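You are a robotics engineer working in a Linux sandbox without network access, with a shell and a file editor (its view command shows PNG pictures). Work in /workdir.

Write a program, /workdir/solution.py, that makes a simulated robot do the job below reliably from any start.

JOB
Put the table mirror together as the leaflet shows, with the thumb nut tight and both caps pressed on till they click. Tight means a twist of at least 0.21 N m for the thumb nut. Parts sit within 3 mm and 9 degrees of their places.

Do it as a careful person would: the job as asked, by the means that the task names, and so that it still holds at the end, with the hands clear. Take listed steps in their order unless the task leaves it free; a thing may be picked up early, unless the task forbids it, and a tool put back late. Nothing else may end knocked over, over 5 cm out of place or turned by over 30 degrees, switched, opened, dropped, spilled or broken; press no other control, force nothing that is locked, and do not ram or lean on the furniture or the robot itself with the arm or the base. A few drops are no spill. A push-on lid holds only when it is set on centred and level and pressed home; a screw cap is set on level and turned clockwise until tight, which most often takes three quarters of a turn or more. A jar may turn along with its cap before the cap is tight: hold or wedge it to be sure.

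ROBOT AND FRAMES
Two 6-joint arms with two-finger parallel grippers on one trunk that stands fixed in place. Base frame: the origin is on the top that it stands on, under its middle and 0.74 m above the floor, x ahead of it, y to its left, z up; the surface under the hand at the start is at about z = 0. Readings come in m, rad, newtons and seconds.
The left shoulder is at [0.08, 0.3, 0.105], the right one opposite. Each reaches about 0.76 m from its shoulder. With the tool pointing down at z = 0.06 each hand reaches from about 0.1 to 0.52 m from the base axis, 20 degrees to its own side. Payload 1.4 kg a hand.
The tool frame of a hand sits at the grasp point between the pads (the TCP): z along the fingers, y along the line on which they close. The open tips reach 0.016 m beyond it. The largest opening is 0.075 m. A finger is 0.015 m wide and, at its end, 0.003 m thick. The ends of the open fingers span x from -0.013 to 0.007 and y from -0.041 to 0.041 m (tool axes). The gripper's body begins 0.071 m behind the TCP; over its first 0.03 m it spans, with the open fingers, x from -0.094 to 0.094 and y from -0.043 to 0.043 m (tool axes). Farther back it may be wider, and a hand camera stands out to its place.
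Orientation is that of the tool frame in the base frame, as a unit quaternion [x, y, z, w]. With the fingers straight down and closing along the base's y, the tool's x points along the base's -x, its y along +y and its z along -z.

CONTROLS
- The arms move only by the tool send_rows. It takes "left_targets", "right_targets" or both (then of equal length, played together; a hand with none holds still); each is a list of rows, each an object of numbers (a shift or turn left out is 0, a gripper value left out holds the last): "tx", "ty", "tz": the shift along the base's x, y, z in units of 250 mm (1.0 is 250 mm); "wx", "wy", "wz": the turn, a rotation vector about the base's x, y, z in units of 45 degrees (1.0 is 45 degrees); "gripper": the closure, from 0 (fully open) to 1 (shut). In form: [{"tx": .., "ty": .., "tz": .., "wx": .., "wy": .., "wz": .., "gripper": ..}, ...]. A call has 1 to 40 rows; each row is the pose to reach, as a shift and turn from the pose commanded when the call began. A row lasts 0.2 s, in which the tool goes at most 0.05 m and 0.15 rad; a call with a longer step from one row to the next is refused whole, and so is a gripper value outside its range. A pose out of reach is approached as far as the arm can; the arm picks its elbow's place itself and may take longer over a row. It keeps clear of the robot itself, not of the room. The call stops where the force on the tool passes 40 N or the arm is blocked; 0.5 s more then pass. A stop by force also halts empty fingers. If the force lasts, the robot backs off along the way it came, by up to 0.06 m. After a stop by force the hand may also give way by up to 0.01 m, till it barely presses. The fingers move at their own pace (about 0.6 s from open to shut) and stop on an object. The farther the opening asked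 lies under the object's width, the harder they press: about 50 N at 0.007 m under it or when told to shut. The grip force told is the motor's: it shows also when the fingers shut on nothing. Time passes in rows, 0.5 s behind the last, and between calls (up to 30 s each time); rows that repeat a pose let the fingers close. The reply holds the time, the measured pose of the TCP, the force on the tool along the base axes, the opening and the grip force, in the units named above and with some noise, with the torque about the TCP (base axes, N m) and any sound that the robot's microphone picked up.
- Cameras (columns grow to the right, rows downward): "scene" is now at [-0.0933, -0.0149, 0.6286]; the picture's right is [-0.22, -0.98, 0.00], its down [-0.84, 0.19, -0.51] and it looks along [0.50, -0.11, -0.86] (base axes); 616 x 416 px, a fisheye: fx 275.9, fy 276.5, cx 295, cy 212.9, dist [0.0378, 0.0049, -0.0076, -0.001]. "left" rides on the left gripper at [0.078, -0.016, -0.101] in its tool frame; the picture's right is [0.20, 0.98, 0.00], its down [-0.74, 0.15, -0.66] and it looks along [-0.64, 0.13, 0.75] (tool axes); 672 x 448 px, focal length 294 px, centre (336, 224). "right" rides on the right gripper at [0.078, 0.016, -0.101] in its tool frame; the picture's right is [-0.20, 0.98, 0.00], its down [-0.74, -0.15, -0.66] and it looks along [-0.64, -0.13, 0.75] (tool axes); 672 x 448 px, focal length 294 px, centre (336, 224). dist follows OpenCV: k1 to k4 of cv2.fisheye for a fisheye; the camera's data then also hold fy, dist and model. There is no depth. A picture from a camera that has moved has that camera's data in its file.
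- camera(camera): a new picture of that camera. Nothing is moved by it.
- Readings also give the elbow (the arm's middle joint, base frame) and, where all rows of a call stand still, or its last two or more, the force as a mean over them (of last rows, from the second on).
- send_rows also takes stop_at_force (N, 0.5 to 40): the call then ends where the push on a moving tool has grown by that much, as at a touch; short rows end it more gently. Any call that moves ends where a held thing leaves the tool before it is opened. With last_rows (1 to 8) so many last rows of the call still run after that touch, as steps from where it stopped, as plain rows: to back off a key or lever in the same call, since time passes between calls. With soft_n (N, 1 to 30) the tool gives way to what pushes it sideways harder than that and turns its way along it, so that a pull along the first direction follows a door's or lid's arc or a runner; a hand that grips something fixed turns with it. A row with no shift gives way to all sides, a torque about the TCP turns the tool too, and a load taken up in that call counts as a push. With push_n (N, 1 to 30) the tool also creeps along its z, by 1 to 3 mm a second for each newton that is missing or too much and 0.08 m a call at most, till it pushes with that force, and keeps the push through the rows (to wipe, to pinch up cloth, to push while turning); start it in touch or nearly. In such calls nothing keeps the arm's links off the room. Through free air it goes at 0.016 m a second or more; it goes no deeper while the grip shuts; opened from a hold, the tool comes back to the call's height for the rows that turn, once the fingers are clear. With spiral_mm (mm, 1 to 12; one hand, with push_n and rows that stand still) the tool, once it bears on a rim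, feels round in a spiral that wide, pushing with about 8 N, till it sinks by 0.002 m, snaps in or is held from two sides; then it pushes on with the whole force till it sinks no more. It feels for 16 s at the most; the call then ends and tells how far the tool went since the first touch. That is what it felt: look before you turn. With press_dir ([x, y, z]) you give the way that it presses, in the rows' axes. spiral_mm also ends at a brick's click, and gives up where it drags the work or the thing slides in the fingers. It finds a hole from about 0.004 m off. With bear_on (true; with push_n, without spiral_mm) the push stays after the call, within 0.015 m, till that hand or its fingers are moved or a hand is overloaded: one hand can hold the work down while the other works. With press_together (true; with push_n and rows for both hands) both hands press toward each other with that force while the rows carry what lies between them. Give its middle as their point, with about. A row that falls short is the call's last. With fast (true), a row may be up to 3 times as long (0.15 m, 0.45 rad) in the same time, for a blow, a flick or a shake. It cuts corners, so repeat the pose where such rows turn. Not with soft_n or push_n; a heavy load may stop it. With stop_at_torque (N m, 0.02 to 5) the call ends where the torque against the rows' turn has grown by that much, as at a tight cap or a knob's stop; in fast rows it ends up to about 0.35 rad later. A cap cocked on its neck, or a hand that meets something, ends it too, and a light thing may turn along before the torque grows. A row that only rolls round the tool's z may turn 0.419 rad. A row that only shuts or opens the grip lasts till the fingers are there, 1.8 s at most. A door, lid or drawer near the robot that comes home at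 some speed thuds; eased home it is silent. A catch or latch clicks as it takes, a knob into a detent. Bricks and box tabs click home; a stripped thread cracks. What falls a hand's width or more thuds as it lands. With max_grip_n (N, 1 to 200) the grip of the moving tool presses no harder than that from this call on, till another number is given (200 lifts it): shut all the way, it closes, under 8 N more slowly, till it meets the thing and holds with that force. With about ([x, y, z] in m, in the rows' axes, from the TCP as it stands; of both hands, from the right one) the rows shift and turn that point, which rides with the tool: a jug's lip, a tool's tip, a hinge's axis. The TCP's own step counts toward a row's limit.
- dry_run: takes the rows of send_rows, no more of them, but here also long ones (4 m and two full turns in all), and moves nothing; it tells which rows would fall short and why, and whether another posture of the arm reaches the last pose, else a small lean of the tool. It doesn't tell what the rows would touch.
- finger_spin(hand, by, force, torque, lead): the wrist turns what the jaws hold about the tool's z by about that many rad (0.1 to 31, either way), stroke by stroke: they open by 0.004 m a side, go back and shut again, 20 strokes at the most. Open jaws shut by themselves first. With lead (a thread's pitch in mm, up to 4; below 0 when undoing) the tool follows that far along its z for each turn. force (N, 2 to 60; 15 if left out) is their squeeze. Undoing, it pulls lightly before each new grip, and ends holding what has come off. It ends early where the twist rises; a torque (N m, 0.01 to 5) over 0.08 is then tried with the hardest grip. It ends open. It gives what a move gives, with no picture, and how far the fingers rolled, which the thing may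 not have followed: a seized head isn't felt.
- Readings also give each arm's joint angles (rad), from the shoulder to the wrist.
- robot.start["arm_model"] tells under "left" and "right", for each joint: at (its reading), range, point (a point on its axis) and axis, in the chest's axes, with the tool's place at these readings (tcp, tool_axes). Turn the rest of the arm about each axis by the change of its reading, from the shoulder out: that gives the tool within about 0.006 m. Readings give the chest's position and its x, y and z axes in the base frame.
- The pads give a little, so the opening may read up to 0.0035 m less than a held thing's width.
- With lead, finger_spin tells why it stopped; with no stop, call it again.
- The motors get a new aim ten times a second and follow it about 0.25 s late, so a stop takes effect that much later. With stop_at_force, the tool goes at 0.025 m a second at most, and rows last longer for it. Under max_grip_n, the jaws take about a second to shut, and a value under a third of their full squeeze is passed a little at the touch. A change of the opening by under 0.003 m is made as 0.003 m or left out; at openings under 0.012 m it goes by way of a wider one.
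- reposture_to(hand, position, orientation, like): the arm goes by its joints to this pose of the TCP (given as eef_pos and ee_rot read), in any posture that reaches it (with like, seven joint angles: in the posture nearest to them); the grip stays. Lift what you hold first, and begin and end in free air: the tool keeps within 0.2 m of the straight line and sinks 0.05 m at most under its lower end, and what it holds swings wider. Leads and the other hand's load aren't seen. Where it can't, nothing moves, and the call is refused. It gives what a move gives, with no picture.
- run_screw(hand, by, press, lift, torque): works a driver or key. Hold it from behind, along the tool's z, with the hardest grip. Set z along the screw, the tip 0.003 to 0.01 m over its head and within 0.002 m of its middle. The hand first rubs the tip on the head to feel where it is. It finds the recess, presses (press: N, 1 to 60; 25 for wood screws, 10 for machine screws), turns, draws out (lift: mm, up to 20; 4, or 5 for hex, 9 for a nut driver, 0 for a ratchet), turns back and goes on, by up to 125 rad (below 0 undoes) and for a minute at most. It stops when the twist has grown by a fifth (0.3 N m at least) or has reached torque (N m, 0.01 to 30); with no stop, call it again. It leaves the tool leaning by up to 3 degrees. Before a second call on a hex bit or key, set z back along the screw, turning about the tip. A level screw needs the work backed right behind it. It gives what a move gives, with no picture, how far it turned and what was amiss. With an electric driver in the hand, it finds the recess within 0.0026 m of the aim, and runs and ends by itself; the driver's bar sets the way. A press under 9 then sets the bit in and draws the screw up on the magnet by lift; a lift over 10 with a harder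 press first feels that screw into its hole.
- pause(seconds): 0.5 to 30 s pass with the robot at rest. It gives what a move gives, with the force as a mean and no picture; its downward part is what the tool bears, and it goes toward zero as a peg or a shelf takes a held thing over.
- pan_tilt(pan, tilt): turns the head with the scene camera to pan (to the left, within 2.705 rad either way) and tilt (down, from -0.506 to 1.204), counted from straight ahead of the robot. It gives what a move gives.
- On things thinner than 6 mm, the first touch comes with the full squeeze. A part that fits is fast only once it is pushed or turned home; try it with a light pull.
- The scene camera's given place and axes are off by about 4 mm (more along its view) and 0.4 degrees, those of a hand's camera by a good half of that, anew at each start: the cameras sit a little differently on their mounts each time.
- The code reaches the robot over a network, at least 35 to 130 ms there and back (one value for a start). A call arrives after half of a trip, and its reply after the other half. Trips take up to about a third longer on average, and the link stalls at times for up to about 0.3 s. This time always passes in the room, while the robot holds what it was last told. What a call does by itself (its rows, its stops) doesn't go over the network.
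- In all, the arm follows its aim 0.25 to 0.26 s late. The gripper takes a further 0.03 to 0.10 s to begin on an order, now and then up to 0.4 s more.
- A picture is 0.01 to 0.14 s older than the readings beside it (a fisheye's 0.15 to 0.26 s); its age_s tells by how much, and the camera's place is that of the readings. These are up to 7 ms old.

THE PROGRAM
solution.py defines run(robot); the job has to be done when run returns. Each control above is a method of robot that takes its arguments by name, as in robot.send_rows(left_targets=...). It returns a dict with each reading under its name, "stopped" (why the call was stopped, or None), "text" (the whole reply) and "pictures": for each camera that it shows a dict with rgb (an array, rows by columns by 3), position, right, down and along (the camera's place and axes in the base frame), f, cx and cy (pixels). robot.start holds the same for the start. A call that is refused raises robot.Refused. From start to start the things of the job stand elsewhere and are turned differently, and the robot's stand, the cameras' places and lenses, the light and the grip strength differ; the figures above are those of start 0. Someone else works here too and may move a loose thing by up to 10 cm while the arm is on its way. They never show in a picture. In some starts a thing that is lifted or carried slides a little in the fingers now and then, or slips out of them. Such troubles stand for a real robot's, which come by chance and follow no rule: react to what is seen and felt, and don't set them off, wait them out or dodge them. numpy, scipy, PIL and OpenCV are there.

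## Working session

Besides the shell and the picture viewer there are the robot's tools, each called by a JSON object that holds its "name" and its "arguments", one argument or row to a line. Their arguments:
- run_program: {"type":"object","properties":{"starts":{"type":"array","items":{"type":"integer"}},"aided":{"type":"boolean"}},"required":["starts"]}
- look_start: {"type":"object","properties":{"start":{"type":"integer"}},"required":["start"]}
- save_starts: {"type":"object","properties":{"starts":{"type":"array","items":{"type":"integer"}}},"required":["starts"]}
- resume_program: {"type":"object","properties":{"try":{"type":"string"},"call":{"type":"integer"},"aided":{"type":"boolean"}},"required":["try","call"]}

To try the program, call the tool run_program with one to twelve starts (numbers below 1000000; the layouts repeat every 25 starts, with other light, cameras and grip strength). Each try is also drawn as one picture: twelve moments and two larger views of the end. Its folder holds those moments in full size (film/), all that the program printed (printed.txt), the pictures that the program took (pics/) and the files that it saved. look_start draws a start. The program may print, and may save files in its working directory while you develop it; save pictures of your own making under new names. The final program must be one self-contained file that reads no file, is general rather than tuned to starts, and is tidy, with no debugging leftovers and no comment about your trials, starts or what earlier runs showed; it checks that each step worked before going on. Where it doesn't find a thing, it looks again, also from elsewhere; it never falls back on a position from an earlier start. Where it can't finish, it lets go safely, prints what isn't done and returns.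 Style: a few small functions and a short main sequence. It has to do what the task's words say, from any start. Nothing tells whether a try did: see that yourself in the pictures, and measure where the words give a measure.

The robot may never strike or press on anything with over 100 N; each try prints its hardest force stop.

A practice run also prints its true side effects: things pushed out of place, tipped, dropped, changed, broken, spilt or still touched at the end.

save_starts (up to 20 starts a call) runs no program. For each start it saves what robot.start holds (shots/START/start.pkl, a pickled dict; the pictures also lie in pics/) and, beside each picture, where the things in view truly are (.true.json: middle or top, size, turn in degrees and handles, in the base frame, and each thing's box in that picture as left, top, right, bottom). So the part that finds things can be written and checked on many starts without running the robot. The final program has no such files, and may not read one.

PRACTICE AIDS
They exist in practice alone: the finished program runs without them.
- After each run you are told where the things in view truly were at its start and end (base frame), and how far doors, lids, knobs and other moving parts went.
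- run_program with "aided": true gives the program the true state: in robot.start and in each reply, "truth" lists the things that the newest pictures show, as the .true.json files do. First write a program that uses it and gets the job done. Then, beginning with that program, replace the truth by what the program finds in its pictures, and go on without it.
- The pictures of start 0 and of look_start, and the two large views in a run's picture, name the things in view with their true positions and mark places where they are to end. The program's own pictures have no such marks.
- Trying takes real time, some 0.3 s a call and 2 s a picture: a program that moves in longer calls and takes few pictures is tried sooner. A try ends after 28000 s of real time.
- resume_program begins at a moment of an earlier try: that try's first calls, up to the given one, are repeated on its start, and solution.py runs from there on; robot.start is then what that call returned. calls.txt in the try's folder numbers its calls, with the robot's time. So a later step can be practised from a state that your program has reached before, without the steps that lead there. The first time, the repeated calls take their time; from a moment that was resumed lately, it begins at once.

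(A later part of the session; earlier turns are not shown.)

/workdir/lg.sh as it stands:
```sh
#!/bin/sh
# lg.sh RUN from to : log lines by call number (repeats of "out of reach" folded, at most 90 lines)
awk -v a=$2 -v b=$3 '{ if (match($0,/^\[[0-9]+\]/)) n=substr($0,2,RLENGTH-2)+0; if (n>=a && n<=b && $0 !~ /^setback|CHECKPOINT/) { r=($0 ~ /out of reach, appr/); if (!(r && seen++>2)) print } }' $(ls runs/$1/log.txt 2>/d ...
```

```bash
cd /workdir && ./lg.sh 039_start303 0 134 170 110; cat src/i_search.py
```

```text
[9] look l hant 94/180 | 
[17] look r hant 94/184 | 
[18] guess s leaflet 1.26 [0.58 0.02] up1
[18] guess s foot 1.14 [ 0.35 -0.09] up1
[18] guess s rack 0.78 [ 0.53 -0.25] up1
[18] guess s holder 1.02 [0.2  0.08] up1
[18] guess s crossbar 1.1 [ 0.09 -0.09] up1
[18] guess s column 1.14 [ 0.25 -0.16] up1
[18] guess s cap 1 1.19 [ 0.32 -0.26] up1
[18] guess s cap 2 1.12 [ 0.27 -0.22] up1
[18] guess s nut 0.71 [0.38 0.44] up1
[18] look s foo 98/87 rac 88/113 hol 98/86 cro 66/135 col 86/39 cap1 99/33 cap2 99/42 | 
[19] guess l nut 0.51 [0.41 0.33] up1
[19] look l  | 
[20] guess r nut 0.54 [ 0.65 -0.44] up1
[20] look r  | 
[22] guess r nut 1.34 [ 0.53 -0.14] up1
[22] look r foo 87/118 hol 92/43 pos1 94/65 mir 99/26 col 90/123 cap2 98/134 cap1 96/106 nut 85/67 | 
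[23] look s foo 93/84 cro 66/134 hol 98/88 pos2 83/38 pos1 70/37 !col 68/38 p0.7 cap2 96/39 cap1 88/18 | 
[25] look r rac 70/121 mir 96/95 cap1 99/27 nut 97/147 | 
[28] look l foo 98/124 cro 89/157 col 81/115 cap2 93/45 | 
[30] look l foo 96/220 hol 94/42 col 79/120 cap2 96/104 cap1 96/88 | 
[32] look l hol 78/73 pos2 95/88 pos1 86/107 cro 92/141 | 
[34] look l foo 93/119 col 89/128 cap2 92/120 cap1 93/92 | 
[37] look r foo 94/99 cro 97/120 col 83/103 cap2 97/101 cap1 96/110 | 
[39] look r cro 98/97 hol 94/96 pos1 88/124 pos2 80/116 | 
[42] look r foo 99/78 rac 98/171 mir 66/130 cap2 91/124 cap1 97/111 nut 94/120 | 
[43] look s foo 83/88 rac 82/122 !cro 63/134 p0.9 hol 96/91 pos2 71/39 pos1 69/38 mir 78/60 col 88/39 cap2 99/42 cap1 93/33 !nut 66/33 p0.5 | 
[45] guess r nut 1.02 [ 0.53 -0.14] up1
[45] look r rac 88/152 mir 82/142 nut 98/147 nut 98/145 | 
[47] look r rac 87/143 mir 83/105 nut 71/115 | 
[49] guess r nut 0.43 [ 0.2  -0.35] up1
[49] look r col 91/30 cap2 90/38 | 
[50] guess s nut 0.92 [ 0.2  -0.38] up1
[50] look s foo 81/88 rac 77/124 !cro 63/134 p0.8 hol 97/91 pos2 71/39 pos1 70/39 mir 79/83 col 89/39 cap2 99/42 cap1 93/34 !nut 14/38 p0.0 | 
[52] guess r nut 0.44 [ 0.12 -0.38] up1
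[52] look r !nut 7/143 p0.0 cap2 97/112 | 
[55] guess l nut 0.41 [ 0.34 -0.01] up1
[55] look l foo 88/120 hol 96/99 pos1 95/70 cro 91/59 col 81/94 cap2 96/58 | 
[56] guess s nut 1.05 [0.11 0.19] up1
[56] look s !foo 66/38 p0.9 rac 78/60 !cro 61/133 p0.8 hol 88/91 pos2 79/39 !pos1 56/38 p0.9 mir 89/68 col 89/39 cap2 99/43 cap1 96/34 !nut 27/44 p0.1 | 
[58] guess l nut 0.54 [0.44 0.37] up1
[58] look l hol 92/101 pos2 89/132 pos1 90/112 cro 89/100 !nut 16/123 p0.0 | 
[61] guess r nut 0.42 [ 0.54 -0.17] up1
[61] look r rac 90/175 mir 93/168 cap1 95/140 | 
[62] guess s nut 1.04 [ 0.09 -0.53] up1
[62] look s foo 79/88 rac 82/114 !cro 62/133 p0.8 hol 96/91 pos2 75/38 pos1 77/38 mir 96/63 col 94/39 cap2 99/43 cap1 87/34 !nut 27/38 p0.5 | 
[65] look l !cro 54/110 p0.7 cap2 98/69 | 
[68] guess r nut 0.49 [ 0.03 -0.54] up1
[68] look r !nut 18/105 p0.1 | 
[70] look r rac 93/149 foo 94/94 mir 91/132 col 97/137 cap1 92/49 cap2 97/144 | 
[71] guess s nut 0.99 [0.36 0.44] up1
[71] look s foo 81/88 rac 75/47 cro 64/133 hol 95/91 pos2 75/38 pos1 77/38 mir 90/28 col 79/39 cap2 99/43 cap1 84/34 !nut 27/34 p0.6 | 
[74] guess l nut 0.53 [0.49 0.32] up1
[74] look l !nut 37/100 p0.0 | 
[75] TROUBLE not found: nut @ search
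[77] guess s nut 0.72 [0.22 0.58] up1
[77] look s foo 79/88 rac 75>1mm>86/122 cro 64/133 hol 98/91 pos2 80/39 pos1 71/38 mir 83/82 col 89/39 cap2 99/42 cap1 93/33 | 
[78] guess l nut 0.52 [0.49 0.3 ] up1
[78] look l  | 
[79] guess r nut 0.53 [ 0.53 -0.14] up1
[79] look r foo 88/69 | 
[81] guess r nut 0.7 [ 0.53 -0.14] up1
[81] look r foo 99/104 rac 94/157 mir 91/127 col 56>0mm>74/81 cap2 98/97 cap1 92/83 | 
[82] guess s nut 1.02 [ 0.12 -0.53] up1
[82] look s foo 81/88 rac 72>2mm>83/121 !cro 62/133 p0.8 hol 97/91 !pos2 67/39 p0.9 pos1 75/37 mir 69/66 col 91/37 cap2 99/42 cap1 95/34 !nut 20/37 p0.2 | 
[85] guess r nut 0.42 [ 0.1  -0.46] up1
[85] look r !nut 20/33 p0.0 | 
[88] guess r nut 0.45 [ 0.29 -0.37] up1
[88] look r cap1 94/58 | 
[89] guess s nut 0.76 [ 0.08 -0.57] up1
[89] look s foo 79/88 rac 78/122 !cro 63/134 p0.8 hol 98/91 pos2 79/39 pos1 74/37 mir 83/84 col 91/37 cap2 97/43 cap1 86/34 !nut 33/37 p0.1 | 
[92] look r !nut 2/105 p0.6 | 
[95] look l  | 
[96] guess s nut 0.67 [ 0.14 -0.56] up1
[96] look s foo 80/88 rac 80/123 !cro 62/133 p0.8 hol 92/91 pos2 89/39 !pos1 65/37 p0.9 mir 80/85 col 86/37 cap2 99/43 cap1 99/33 | 
[99] guess r nut 0.73 [ 0.53 -0.14] up1
[99] look r foo 99/110 rac 98/178 mir 71/138 cap2 88/78 cap1 97/115 | 
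[100] guess s nut 0.73 [ 0.11 -0.53] up1
[100] look s foo 80/88 rac 81/108 !cro 64/132 p0.9 hol 98/91 pos2 78/39 pos1 73/37 mir 70/38 col 88/37 cap2 99/43 cap1 96/33 | 
[103] look l foo 76>1mm>99/125 hol 89/175 pos1 85/89 pos2 71/80 | 
[104] guess s nut 1.03 [0.05 0.55] up1
[104] look s foo 81/90 rac 81/123 !cro 63/132 p0.8 hol 96/91 pos2 84/38 pos1 76/37 mir 80/85 col 85/37 cap2 99/43 cap1 96/33 | 
[106] look l !nut 34/47 p0.3 | 
[109] guess r nut 0.71 [ 0.53 -0.14] up1
[109] look r rac 93/157 foo 91/192 mir 85/151 cap1 92/117 cap2 92/59 | 
[110] guess s nut 0.73 [ 0.12 -0.53] up1
[110] look s foo 83/91 rac 81/116 !cro 60/133 p0.8 hol 98/91 pos2 71/38 pos1 73/37 mir 84/70 col 86/38 cap2 97/43 cap1 90/34 | 
[112] guess r nut 0.71 [ 0.53 -0.14] up1
[112] look r rac 96/99 mir 88/147 | 
[113] guess s nut 0.73 [ 0.05 -0.57] up1
[113] look s foo 86/91 rac 71>1mm>83/97 !cro 62/133 p0.8 hol 96/91 pos2 78/39 pos1 70/37 mir 77/59 col 87/38 cap2 99/42 cap1 93/33 | 
[116] guess r nut 0.43 [0.27 0.04] up1
[116] look r foo 97/200 hol 97/113 pos1 91/71 pos2 79/17 cro 84/136 col 84/153 cap2 96/157 | 
[117] guess s nut 0.71 [ 0.03 -0.59] up1
[117] look s !rac 28/55 p0.3 !cro 63/134 p0.9 hol 95/80 pos2 71/39 mir 67/76 col 86/37 cap2 99/25 | 
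[119] TROUBLE not found: nut @ search
[119] NO ROUTE, rising
[120] NO ROUTE, rising
[121] NO ROUTE, rising
[122] TROUBLE no free way for the right arm @ search>park>travel
[122] NO ROUTE, rising
[123] NO ROUTE, rising
[124] NO ROUTE, rising
[125] TROUBLE no free way for the right arm @ search>park>travel
[125] NO ROUTE, rising
[126] NO ROUTE, rising
[127] send_rows  right : row 1 (row 1: the arm can't take that pose from this posture; short by 0.015 m and 0.052 rad)
[127] NO ROUTE, rising
[128] TROUBLE no free way for the right arm @ search>park>travel
# ---------------------------------------------------------------- searching

# In the order of the search: the least score at which a thing counts as seen on the table.
SCORES = {"leaflet": 0.45, "foot": 0.7, "rack": 0.6, "holder": 0.7, "crossbar": 0.7, "mirror": 0.7, "post 1": 0.8,
          "post 2": 0.8, "column": 0.85, "cap 1": 0.68, "cap 2": 0.68, "nut": 0.8}
TABLE = np.mgrid[0:0.8:0.02, -0.56:0.57:0.02, 0.01:1].reshape(3, -1).T
NEAR = 0.36


def rests(world, name):
    """The ways in which a thing may lie on the table. Only one that has been handled can have fallen over."""
    return [resting(name, *way) for way in RESTS[kind(name)][0]] if name in world.handled else [frame()]


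def extent(name, pose):
    return norm(shape_of(name).hull @ pose[:2, :3].T, axis=1).max()


def rate_places(world, view, name, rest, riders):
    """Rated places all over the table at which the picture looks like a thing with what rides on it."""
    shape, back = shape_of(name), inv(view.pose)
    step = max(4 * MM, 0.8 * shape.grain)
    grid = np.mgrid[0:0.82:step, -0.6:0.6:step, 0:1].reshape(3, -1).T
    seen = carry(back, grid)
    grid = grid[view.inside(view.project(seen)) & (seen[:, 2] > 0.03) & (norm(seen, axis=1) < 2.2 * view.pose[2, 3])
                & ~behind_leaflet(world, grid) & (from_shoulders(world, grid) > 0.1)]
    arc, found = 2 * np.pi / (shape.symmetry if abs(rest[2, 2]) > 0.9 else 2), []
    rate, others = view.rater(name), [(view.rater(other), pose) for other, pose in riders.items()]
    for turn in spin(np.arange(0, arc, 1.5 * step / extent(name, rest) if arc > 0.6 else arc)):
        places = grid[grid @ turn[:3, 1] > 0.2] if name == "leaflet" else grid
        shifts = places @ back[:3, :3].T
        ratings = rate(back @ turn @ rest, shifts)
        live = np.flatnonzero(ratings > 0.1)
        if others:
            ratings[live] += np.mean([other(back @ turn @ pose, shifts[live]) for other, pose in others], 0)
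            ratings /= 2
        found += [(ratings[k], frame(places[k]) @ turn, rest) for k in live[np.argsort(-ratings[live])[:60]]]
    return found


def try_pose(view, name, pose, riders):
    """Fits a thing that is thought to rest on the table near a pose."""
    things, seen, grain = view.things, inv(view.pose) @ pose, shape_of(name).grain
    sigma = grain * np.array([1, 1, 0.01, 0.1, 0.1, min(1 / extent(name, pose), 40)])
    view.things = {**things, **{other: seen @ place for other, place in riders.items()}}
    fit = view.fit(name, seen, covariance(sigma, level(pose)), seen)
    view.things = things
    return fit or Fit(seen, None, 0.4, 0, -np.inf)


def convincing(world, name, fit):
    """Much else is grey like the nut, so most of its edges must show where it is large in a picture."""
    return name != "nut" or fit.count < 50 or fit.share > 0.78 - 0.03 * world.setbacks


def best_guess(world, view, name):
    """The score and pose of what is most like a thing in a picture, by colour, size and edges."""
    riders = world.riders(name)
    found = [place for rest in rests(world, name) for place in rate_places(world, view, name, rest, riders)]
    guesses, remote = [(0, None)], Room.walls(world) & (name not in ("foot", *FIXED))
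    while found and len(guesses) < 6:
        rating, place, rest = max(found, key=lambda option: option[0])
        found = [option for option in found if norm((option[1] - place)[:3, 3]) > 3 * shape_of(name).grain]
        fit = try_pose(view, name, place @ rest, riders)
        doubts = failures(world, name, place) + 2 * (not convincing(world, name, fit)) + remote[Room.cells(place[:3, 3])]
        guesses.append(((rating + fit.share / 2) * 0.7 ** doubts, view.pose @ fit.pose))
    return max(guesses, key=lambda guess: guess[0])


def likeliest_rest(world, view, name):
    """Of the ways in which a thing may lie where it is believed to be, the pose whose edges fit best."""
    ways, pose = rests(world, name), world.belief.pose(name)
    places = pose @ inv(max(ways, key=lambda way: way[2, :3] @ pose[2, :3])) @ spin(np.arange(4) * np.pi / 2)
    fits = [try_pose(view, name, place @ way, {}) for place in places for way in ways]
    return view.pose @ max(fits, key=lambda fit: fit.evidence).pose


def failures(world, name, pose):
    """How often such a thing has already been guessed to be at this place."""
    return sum(other == kind(name) and norm((place - pose)[:3, 3]) < 0.03 for other, place in world.guesses)


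def dropped_in(world, view, name):
    """Enters a lost part as sitting in its stand or on its seat, if the picture does not speak against that."""
    homes = [STORED[name]] if name in STORED else []
    if name in SEATS and world.done.issuperset(STEPS[:STEPS.index(name)]):
        parent = SEATS[name][0]
        homes.append((parent, inv(world.belief.pose(parent)) @ frame(Z * REST.get(kind(name), 0)) @ seat(world, name)))
    for parent, pose in homes:
        if parent in view.things and not failures(world, name, world.belief.pose(parent) @ pose):
            view.things[name] = view.things[parent] @ pose
            if view.presence(name) > 0.5:
                world.mount(name, parent, pose)
                return True
            del view.things[name]
    return False


def enter(world, view, name, pose):
    """Enters a thing as seen on the table at this pose."""
    pose = turned_like(pose, world.belief.pose(name), name) if pose[2, 2] > 0.9 else pose
    world.put(name, pose, spread([30, 30, 0.1], [0.1, 0.1, 15]))
    world.belief.insist(view.camera, name, inv(view.pose) @ pose,
                        spread([4, 4, 99], [99, 99, min(0.25 / extent(name, pose), 15)]), level(pose))


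def discover(world, view, name):
    """Enters a missing thing if the picture shows it. It stays in doubt till it has been seen from near."""
    if not (name in world.handled and dropped_in(world, view, name)):
        score, pose = best_guess(world, view, name)
        if score < SCORES[name] * 0.92 ** world.setbacks:
            return
        enter(world, view, name, pose)
    world.missing.remove(name)
    world.guesses.append((kind(name), world.belief.pose(name)))
    world.arrange(view)
    if shape_of(name).radius > 0.03:
        world.places.append(world.belief.pose(name)[:3, 3])
    if name != "leaflet":
        world.measure(view, name)
        world.unsure.add(name)


def confirmed(world, view, name, found):
    """Whether a look from near bears out a thing that is in doubt."""
    if world.belief.parent[name] is not None:
        return found or view.presence(name) > (ABSENT if name in world.done else 0.7)
    if len(rests(world, name)) > 1:
        enter(world, view, name, likeliest_rest(world, view, name))
        found = world.measure(view, name, True)
    return found and view.presence(name) > ABSENT and convincing(world, name, view.fits[name])


def is_near(view, name):
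    return name in view.things and norm(view.things[name][:3, 3]) < NEAR


def inspect(world, view):
    """Checks the known things against a picture. Only a look from near bears out one that is in doubt."""
    for name, found in world.measure_all(view, [name for name in world.unsure if is_near(view, name)]).items():
        if name not in view.things or found is None:
            continue
        if name in world.unsure and is_near(view, name):
            if confirmed(world, view, name, found):
                world.unsure.remove(name)
                world.places.append(world.belief.pose(name)[:3, 3])
                world.last_seen[name] = world.places[-1]
            else:
                world.lose(name)
        elif not found and world.belief.parent[name] is None and name not in FIXED:
            if name in world.unsure and view.presence(name) < ABSENT / 3:
                world.lose(name)
            elif view.presence(name) < 2 * ABSENT:
                world.unsure.add(name)
        world.arrange(view)
    for name in SCORES:
        if name in world.missing:
            discover(world, view, name)


def clearness(view, points):
    """How well a view would show small things at these points, from 0 to 1."""
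    points = carry(inv(view.pose), points)
    shows = view.visible(points) & (abs(view.project(points) - view.centre) < 0.87 * view.centre).all(1)
    return shows * np.interp(norm(points, axis=1), [0.3, NEAR, 0.6], [1, 0.6, 0.1])


def vantage(world, points, weights, sides=SIDES):
    """The arm and the posture from which its camera sees the most of these weighted points."""
    room, rng, options = Room(world, world.poses()), world.rng, [(0, sides[0], PARK)]
    lowest = 0.2 if world.missing & {"foot", *FIXED} else 0.14
    for side in sides:
        arm = world.arms[side]
        aims = points[rng.choice(len(points), 2000, p=weights / weights.sum())] - arm.pivots[0]
        angles = rng.uniform([-0.4, -0.8, 0.4, -0.5, 1.1, -1.6], [0.4, 1, 2.4, 0.3, 2.04, 1.6], (2000, 6))
        angles[:, 0] += np.arctan2(aims[:, 1], aims[:, 0]) * arm.axes[0, 2]
        angles[:, 3] += np.pi - angles[:, 1] - angles[:, 2]
        angles = angles[abs(arm.tool_at(angles)[:, 2, 3] - lowest - 0.05) < 0.05]
        view = View(side + " camera", world.robot.start["pictures"][side])
        for posture in angles[room.free(arm, angles, 0.03, OPEN, world.load(arm), PARK)][:80]:
            world.arrange(view, posture)
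            options.append((clearness(view, points) ** 2 @ weights * (0.3 if arm.held else 1), side, posture))
    _, side, posture = max(options, key=lambda option: option[0])
    return world.arms[side], posture


def worth_seeing(world, unseen):
    """Points to look at and their weights: round the things in doubt, and where a missing one may be."""
    points = []
    for name in sorted(world.unsure):
        pose = world.belief.pose(name)
        middle = carry(pose, shape_of(name).hull).mean(0)
        points.append(middle + ring(0.7 * extent(name, pose) + 0.012, 0.008, 8))
    weights = [np.full(8, 1 / 8)] * len(points)
    if world.missing:
        for name in world.missing & set(world.last_seen):
            unseen = unseen / (0.15 + norm((TABLE - world.last_seen[name])[:, :2], axis=1)) ** 2
        points, weights = points + [TABLE], weights + [2 * unseen / unseen.sum()]
    return np.vstack(points), np.concatenate(weights)


def search(world):
    """Looks from ever new places till every thing is found and none is in doubt."""
    unseen, cameras = np.interp(from_shoulders(world, TABLE), [0.09, 0.12, 0.5, 0.7], [0, 1, 1, 0.02]), ["scene"]
    if world.missing:
        world.park()
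        cameras += SIDES
    for _ in range(12):
        for camera in cameras:
            view = world.view(camera)
            inspect(world, view)
            unseen *= 1 - 0.9 * (view.visible(carry(inv(view.pose), TABLE)) if camera == "scene" else clearness(view, TABLE))
        if not world.missing and not world.unsure:
            return
        unseen *= (Room(world, world.poses()).above(TABLE, np.array(0.005)) > 0) + 0.02 * ~behind_leaflet(world, TABLE)
        arm, posture = vantage(world, *worth_seeing(world, unseen))
        world.approach(arm, posture, None if arm.held else OPEN)
        cameras = [arm.side] + ["scene"] * bool(world.missing)
    for name in world.unsure - world.done:
        world.lose(name)
    world.unsure.clear()
    if world.missing:
        raise Trouble("not found: " + ", ".join(sorted(world.missing)))


def survey(world):
    """Shows the things to each hand's camera from several sides, which tells the errors of its arm."""
    search(world)
    points = np.array([pose[:3, 3] + Z * 0.03 for pose in world.poses("leaflet").values()])
    for side, arm in world.arms.items():
        weights = np.ones(len(points))
        for _ in range(3):
            world.approach(arm, vantage(world, points, weights, [side])[1], OPEN)
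            view = world.view(side)
            world.measure_all(view)
            weights *= 1 - 0.7 * clearness(view, points)


def wake_up(world):
    """Clears the view, and learns how much the joints drag and where the hands' cameras sit."""
    world.take(world.robot.pan_tilt(pan=0, tilt=1.05))
    for side, arm in world.arms.items():
        world.follow(arm, np.linspace(arm.solve(frame(Z * 0.025) @ world.belief.pose(side)), PARK, 8))
        for sign in (1, -1, 1, -1, 1, 0):
            world.follow(arm, [PARK + 0.025 * sign])
        view = world.view(side)
        view.things = {}
        world.measure(view, "hand " + side)
```

```bash
cd /workdir && ./lg.sh 039_start312 405 460 190 60; ./lg.sh 039_start319 395 476 170 60
```

```text
[408] lowered cap 1 [0.1 0.1 1.7 0.8 -0.6 0.3]
[411] look r pos1 91/179 foo 99/157 cro 99/42 pos2 89/74 cap1 93/65 col 78/38 cap2 93/86 nut 87/37 | 
[411] released cap 1 post 1 [-0.3 0.6 0.7 1.0 -0.0 2.4]
[411] choice right 55 0.9
[413] look r pos1 99/110 foo 97/37 cro 96/66 pos2 96/61 cap1 92/73 col 98/20 nut 91/69 cap2 93/92 | 
[415] look r pos1 96/151 foo 99/49 cro 95/89 pos2 97/63 cap1 97/60 col 99/35 nut 84/74 cap2 94/86 | 
[415] steered right [-0.1 -1.1 0.0 0.2 -0.1 -0.2] 3 calls
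[419] send_rows  heard: snap
done: cap 1
[422] look s foo 98/62 rac 76/99 cro 80/64 pos2 90/54 pos1 88/18 hol 83/84 col 99/18 cap1 77/41 !nut 47/26 p0.0 | 
[422] choice left 1 2.9
[426] look l foo 78/80 cro 83/46 pos1 95/83 col 75/150 !nut 34/39 p1.0 cap2 98/155 | 
[428] look l foo 77/50 !cro 53/27 p1.0 col 95/62 cap2 83/164 | 
[430] look l foo 77/46 !cro 59/25 p1.0 col 99/52 cap2 79/168 | 
[432] look l foo 83/54 !cro 68/27 p1.0 col 97/70 cap2 90/160 | 
[432] steered left [1.2 -1.1 1.2 -0.1 0.2 0.3] 5 calls
[432] at cap 2 pitch 22 roll 0 up -0.9
[435] look l foo 91/64 !cro 52/39 p0.9 pos1 99/20 col 79/149 cap2 97/107 | 
[435] in hand cap 2 [-1.3 -0.1 -1.7 0.1 1.0 -0.2] w21.6
[437] look l pos2 90/100 foo 99/154 cro 99/51 cap2 97/60 col 84/33 nut 70/40 | 
[441] look l pos2 94/152 foo 88/205 cro 99/31 cap2 90/54 col 86/36 !nut 56/39 p0.6 | 
[441] steered cap 2 [-0.7 -0.5 0.6 -0.1 0.4 0.4] 5 calls
[444] lowered cap 2 [-0.2 1.7 7.6 -0.4 -0.8 -0.2]
[445] send_rows  heard: thud
[447] look l pos2 87/147 foo 92/196 cro 95/44 pos1 68/71 !cap2 23/80 p0.4 col 81/31 !cap1 56/37 p0.9 !nut 69/34 p0.7 | 
[447] released cap 2 post 2 [0.4 -0.4 -0.2 -0.1 0.1 -0.4]
[447] choice left 28 0.9
[449] look l pos2 99/109 foo 99/66 cro 90/47 hol 68/61 pos1 99/38 !cap2 1/78 p0.2 col 97/50 cap1 91/36 nut 95/60 | 
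[449] TROUBLE the cap 2 is not where it should be @ fit_part>press_home>steer>look
[450] look s foo 89/62 rac 68>2mm>82/145 cro 78/62 pos2 99/29 pos1 91/17 hol 75/82 col 99/18 !cap2 11/38 p0.1 cap1 83/45 !nut 44/26 p0.0 | 
[452] guess l cap 2 1.15 [0.2  0.03] up1
[452] look l pos2 91/92 hol 93/103 foo 86/200 cro 98/43 pos1 95/18 !cap2 31/61 p0.1 !cap1 57/27 p0.2 !nut 68/26 p0.7 cap2 99/84 | 
[454] look l pos2 91/111 foo 94/173 !cro 48/26 p0.8 !pos1 16/25 p0.9 col 87/39 cap2 96/79 nut 70/48 cap2 98/75 | 
[454] TROUBLE the cap 2 is out of reach @ fit_part>fetch>pick><genexpr>>choices
[455] look s foo 88/62 rac 78/145 cro 80/59 !pos2 43/41 p0.9 pos1 82/18 col 99/18 cap1 85/45 !cap2 66/43 p0.8 !nut 46/26 p0.0 | 
[455] TROUBLE the cap 2 is out of reach @ fit_part>fetch>pick><genexpr>>choices
[456] look s foo 88/62 rac 78/146 cro 80/59 !pos2 46/41 p0.9 pos1 82/18 col 99/18 cap1 86/45 !cap2 66/43 p0.8 !nut 45/26 p0.0 | 
[456] TROUBLE the cap 2 is out of reach @ fit_part>fetch>pick><genexpr>>choices
[457] look s foo 87/62 rac 79/148 cro 79/60 !pos2 47/41 p0.9 pos1 82/18 col 99/18 cap1 85/45 !cap2 67/43 p0.9 !nut 44/26 p0.0 | 
[457] TROUBLE the cap 2 is out of reach @ fit_part>fetch>pick><genexpr>>choices
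[458] look s foo 87/62 rac 77/148 cro 79/60 !pos2 50/41 p0.9 pos1 82/18 col 99/18 cap1 85/45 !cap2 67/43 p0.8 !nut 44/26 p0.0 | 
[458] TROUBLE the cap 2 is out of reach @ fit_part>fetch>pick><genexpr>>choices
not done: cap 2
[459] end 1319s cpu 142 {'pan_tilt': 1, 'n pan_tilt': 1, 'send_rows': 880, 'n send_rows': 333, 'camera': 129, 'n camera': 125}
[398] look l pos1 96/109 foo 99/105 cro 87/97 cap1 77/76 pos2 99/14 col 89/49 nut 97/45 | 
[402] look l pos1 89/119 foo 99/110 cro 87/47 cap1 83/85 pos2 99/18 col 82/48 nut 95/41 | 
[402] steered cap 1 [-0.1 0.5 -0.5 -0.0 -0.1 -0.0] 9 calls
[406] lowered cap 1 [1.9 2.1 1.7 0.7 -1.1 0.3]
[409] look l pos1 81/221 foo 99/99 cro 80/49 pos2 86/74 cap1 94/95 col 90/44 nut 91/37 | 
[409] released cap 1 post 1 [0.3 0.1 0.4 -0.2 0.3 0.1]
[409] choice left 32 0.9
[411] look l pos1 95/123 foo 99/39 cro 98/67 hol 93/105 pos2 92/67 cap1 95/74 col 99/20 nut 99/70 | 
[413] look l pos1 93/148 foo 99/49 cro 96/88 hol 92/125 pos2 92/70 cap1 95/74 col 94/29 nut 99/75 | 
[413] steered left [-1.6 0.2 -1.1 -0.1 -0.1 -0.0] 3 calls
[417] send_rows  heard: snap
done: cap 1
[420] look s foo 95/66 cro 71/58 !pos2 59/36 p1.0 rac 73>2mm>84/149 hol 94/27 col 87/17 cap1 74/39 nut 77/28 cap2 92/30 | 
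[420] choice right 2 2.9
[424] look r rac 92/163 !cap2 2/156 p0.0 | 
[424] TROUBLE the cap 2 is not where it should be @ fit_part>fetch>pick>reach_for>look
[425] look s foo 81/66 cro 82/57 !pos2 54/35 p1.0 rac 76/148 hol 87/91 col 87/17 cap1 92/50 nut 75/28 | 
[427] look r cap2 10>88mm>95/82 | 
[427] choice right 2 3.1
[429] look r rac 86/135 cap2 97/152 | 
[431] look r rac 99/123 cap2 86/169 | 
[433] look r rac 99/121 cap2 85/179 | 
[433] steered right [-1.2 -0.1 0.9 0.1 0.1 0.0] 3 calls
[433] at cap 2 pitch 30 roll 0 up -0.9
[436] look r rac 98/96 cap2 97/123 | 
[436] in hand cap 2 [0.9 0.0 -1.1 0.1 0.6 0.1] w21.8
[438] look r pos2 95/110 foo 99/112 cro 98/97 cap2 84/71 col 82/40 nut 96/44 | 
[443] look r pos2 98/88 foo 99/142 cro 99/41 cap2 94/56 col 80/42 nut 86/42 | 
[446] look r pos2 94/85 foo 99/146 cro 99/39 cap2 94/59 col 74/40 nut 92/39 | 
[449] look r pos2 92/86 foo 99/147 cro 99/30 cap2 90/83 pos1 99/30 !col 64/41 p0.0 cap1 77/36 nut 91/40 | 
[453] look r pos2 96/83 foo 99/150 cro 99/39 cap2 92/57 pos1 95/24 col 91/39 nut 89/39 | 
[456] steered cap 2 [-0.3 0.1 0.0 -0.1 -0.1 0.2] 19 calls
[460] lowered cap 2 [0.7 -0.4 2.5 -0.4 -1.4 -0.9]
[463] look r pos2 92/180 foo 98/129 cro 97/46 pos1 98/76 cap2 96/57 col 92/39 cap1 90/34 nut 96/40 | 
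[463] released cap 2 post 2 [0.2 -0.9 0.4 -0.0 0.5 0.0]
[463] choice right 55 1.0
[465] look r pos2 94/112 foo 99/38 cro 98/67 pos1 92/42 cap2 98/68 col 89/18 cap1 84/34 nut 93/71 | 
[468] look r pos2 93/148 foo 99/54 cro 97/87 pos1 92/44 cap2 96/60 col 95/35 cap1 82/34 nut 96/74 | 
[468] steered right [0.7 0.7 0.5 -0.1 0.2 -0.3] 4 calls
[472] send_rows  heard: snap
done: cap 2
the mirror is assembled
[476] end 1322s cpu 141 {'pan_tilt': 1, 'n pan_tilt': 1, 'send_rows': 908, 'n send_rows': 353, 'camera': 116, 'n camera': 122}
```

```bash
cd /workdir && for f in runs/03[0349]_*/log.txt; do awk -v r=$f '/lowered cap/{ if (m) print substr(r,6,12), m, "-> again"; m=$0; next} m&&/thud/{t="THUD"} m&&/released cap/{ if ($5=="post") print substr(r,6,12), m, "-> rel", t, $7,$8,$9; m=""; t=""}' $f; done | sed 's/lowered //' | awk '{z=$7; print z, $0}' | sort -n | cut -d' ' -f2- | tail -42
```

```text
030_start247 [381] cap 2 [-0.8 -1.8 2.4 -1.1 -0.3 -0.4] -> rel  [0.3 -1.1 0.3
034_start296 [349] cap 1 [0.5 0.2 2.4 -0.7 -0.0 0.5] -> rel  [-0.3 -0.2 0.6
033_start258 [363] cap 1 [1.6 -1.1 2.5 -0.9 -1.2 0.1] -> rel  [1.2 -1.1 0.2
034_start280 [458] cap 2 [0.9 1.3 2.5 1.0 -0.1 -0.4] -> rel  [0.0 -0.3 0.7
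039_start319 [460] cap 2 [0.7 -0.4 2.5 -0.4 -1.4 -0.9] -> rel  [0.2 -0.9 0.4
033_start267 [396] cap 1 [0.5 -0.5 2.6 0.3 -1.3 0.3] -> rel  [0.6 -0.0 0.3
034_start278 [425] cap 1 [2.3 0.5 2.6 -0.6 -1.1 -0.3] -> rel  [-0.4 0.0 -0.1
034_start280 [423] cap 1 [2.4 -2.6 2.6 -1.5 -1.6 -0.2] -> rel  [-0.4 0.4 0.5
039_start301 [358] cap 1 [1.1 0.9 2.6 -0.5 0.1 -0.2] -> rel  [0.4 -0.4 0.3
033_start262 [503] cap 2 [0.6 0.2 2.8 -1.0 -0.1 -0.0] -> rel  [0.5 0.2 0.3
033_start267 [611] cap 2 [-0.1 1.2 2.8 1.3 0.1 0.4] -> rel  [0.5 -0.0 0.2
034_start275 [378] cap 1 [0.5 0.7 2.8 -0.6 -0.7 1.1] -> rel  [-1.8 4.4 1.8
033_start264 [457] cap 2 [0.4 -0.3 2.9 -1.2 -0.5 -0.0] -> rel  [0.3 -0.5 0.1
033_start264 [358] cap 1 [1.1 -1.0 3.0 -1.0 -1.7 0.2] -> rel  [0.2 0.6 0.8
034_start290 [371] cap 1 [1.2 0.5 3.0 -0.4 -1.5 0.1] -> rel  [0.6 0.3 0.4
030_start235 [454] cap 2 [-0.4 -0.8 3.3 -0.9 0.3 -0.2] -> rel  [0.6 -0.2 0.2
030_start249 [361] cap 1 [0.5 -0.0 3.3 0.4 -1.0 0.1] -> rel  [0.5 0.3 0.4
039_start320 [380] cap 1 [1.8 -1.0 4.8 -1.9 -0.7 -0.3] -> rel  [0.4 0.2 0.1
033_start260 [448] cap 2 [-0.5 0.1 5.0 -1.5 0.1 -0.1] -> rel  [-0.0 -0.5 -0.3
033_start257 [444] cap 2 [3.8 0.3 6.5 1.3 -1.2 0.2] -> rel  [-2.1 -0.8 0.8
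033_start251 [475] cap 2 [0.4 2.6 7.5 1.2 -1.1 0.5] -> rel  [-0.5 0.0 -0.2
039_start312 [444] cap 2 [-0.2 1.7 7.6 -0.4 -0.8 -0.2] -> rel THUD [0.4 -0.4 -0.2
039_start321 [364] cap 1 [-4.0 -0.4 8.3 -0.7 1.3 -0.1] -> again
033_start259 [460] cap 2 [0.3 0.7 8.6 1.1 -0.5 0.3] -> rel  [2.8 0.5 1.0
033_start256 [401] cap 1 [0.4 0.3 8.7 1.6 -0.1 0.1] -> rel  [2.0 -1.4 2.4
033_start267 [562] cap 2 [-0.2 -0.5 9.0 -1.0 0.7 -0.7] -> again
033_start259 [521] cap 2 [2.0 0.8 9.1 1.3 -0.7 -0.4] -> again
033_start260 [391] cap 1 [0.5 -0.8 9.1 -1.9 -0.3 -0.3] -> rel  [0.8 -0.5 0.1
030_start238 [454] cap 2 [-0.1 -0.2 9.2 -0.7 0.8 -0.0] -> again
033_start257 [378] cap 1 [0.0 -1.0 9.2 0.3 -0.9 -0.2] -> again
033_start267 [525] cap 2 [0.6 0.9 9.2 0.4 -0.2 0.7] -> rel  [1.6 -0.8 3.3
033_start267 [579] cap 2 [-0.7 -1.9 9.2 -1.3 0.9 -0.0] -> again
033_start267 [513] cap 2 [1.6 0.6 9.3 0.9 -0.4 0.4] -> again
033_start262 [485] cap 2 [1.0 -2.8 9.4 -1.7 -0.3 0.5] -> again
034_start278 [405] cap 1 [1.8 -4.3 9.5 -0.5 -1.6 -1.1] -> again
039_start314 [449] cap 1 [0.2 1.9 9.5 1.8 -0.9 -0.4] -> again
030_start248 [359] cap 1 [2.7 -2.1 9.6 -1.4 -1.5 0.3] -> again
033_start267 [570] cap 2 [-0.9 -2.0 9.6 -1.5 0.6 -0.0] -> again
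034_start278 [413] cap 1 [2.9 3.2 9.8 -0.7 -1.6 0.6] -> again
033_start259 [509] cap 2 [-0.5 1.1 10.0 1.1 -0.9 0.1] -> again
033_start262 [493] cap 2 [0.2 -1.9 10.0 -1.0 -0.2 0.1] -> again
039_start305 [342] cap 1 [-1.3 4.2 10.5 1.7 -0.5 0.5] -> again
```

```bash
cd /workdir && export OMP_NUM_THREADS=1; cat t_q.py; timeout 100 python t_q.py 039_start303 45 47 81 2>&1 | tail -5
```

```text
from rp import *
run=sys.argv[1]; ims=[]
for n in map(int,sys.argv[2:]):
    w,v=world_at(run,n); w.measure_all(v,[x for x in ['foot',w.holder() and w.holder().held] if x]); a=overlay(v,None,1)
    for s,arm in w.arms.items():
        if s[0]==v.camera[0]: builtins.print(n,s,arm.q,six(unframe(w.belief.pose(s))),*[f'{p} {six(unframe(inv(seat_on_parent(p))@w.belief.value[p]))}' for p in ('post 1','post 2') if w.belief.parent[p]=='crossbar'])
    ims.append(np.vstack([v.rgb.astype(np.uint8),a]))
show([np.pad(i,((0,896-len(i)),(0,0),(0,0))) for i in ims])
45 right [0.36 0.63 0.99 1.09 1.33 0.6 ] [498.7 -64.0 147.0 16.0 156.7 34.5]
47 right [0.54 0.43 1.19 1.29 1.99 0.45] [428.2 -131.6 160.5 -0.9 152.0 -18.2]
81 right [0.24 0.53 0.93 1.5  1.47 1.47] [470.5 -135.9 191.9 99.8 140.7 21.6]
```

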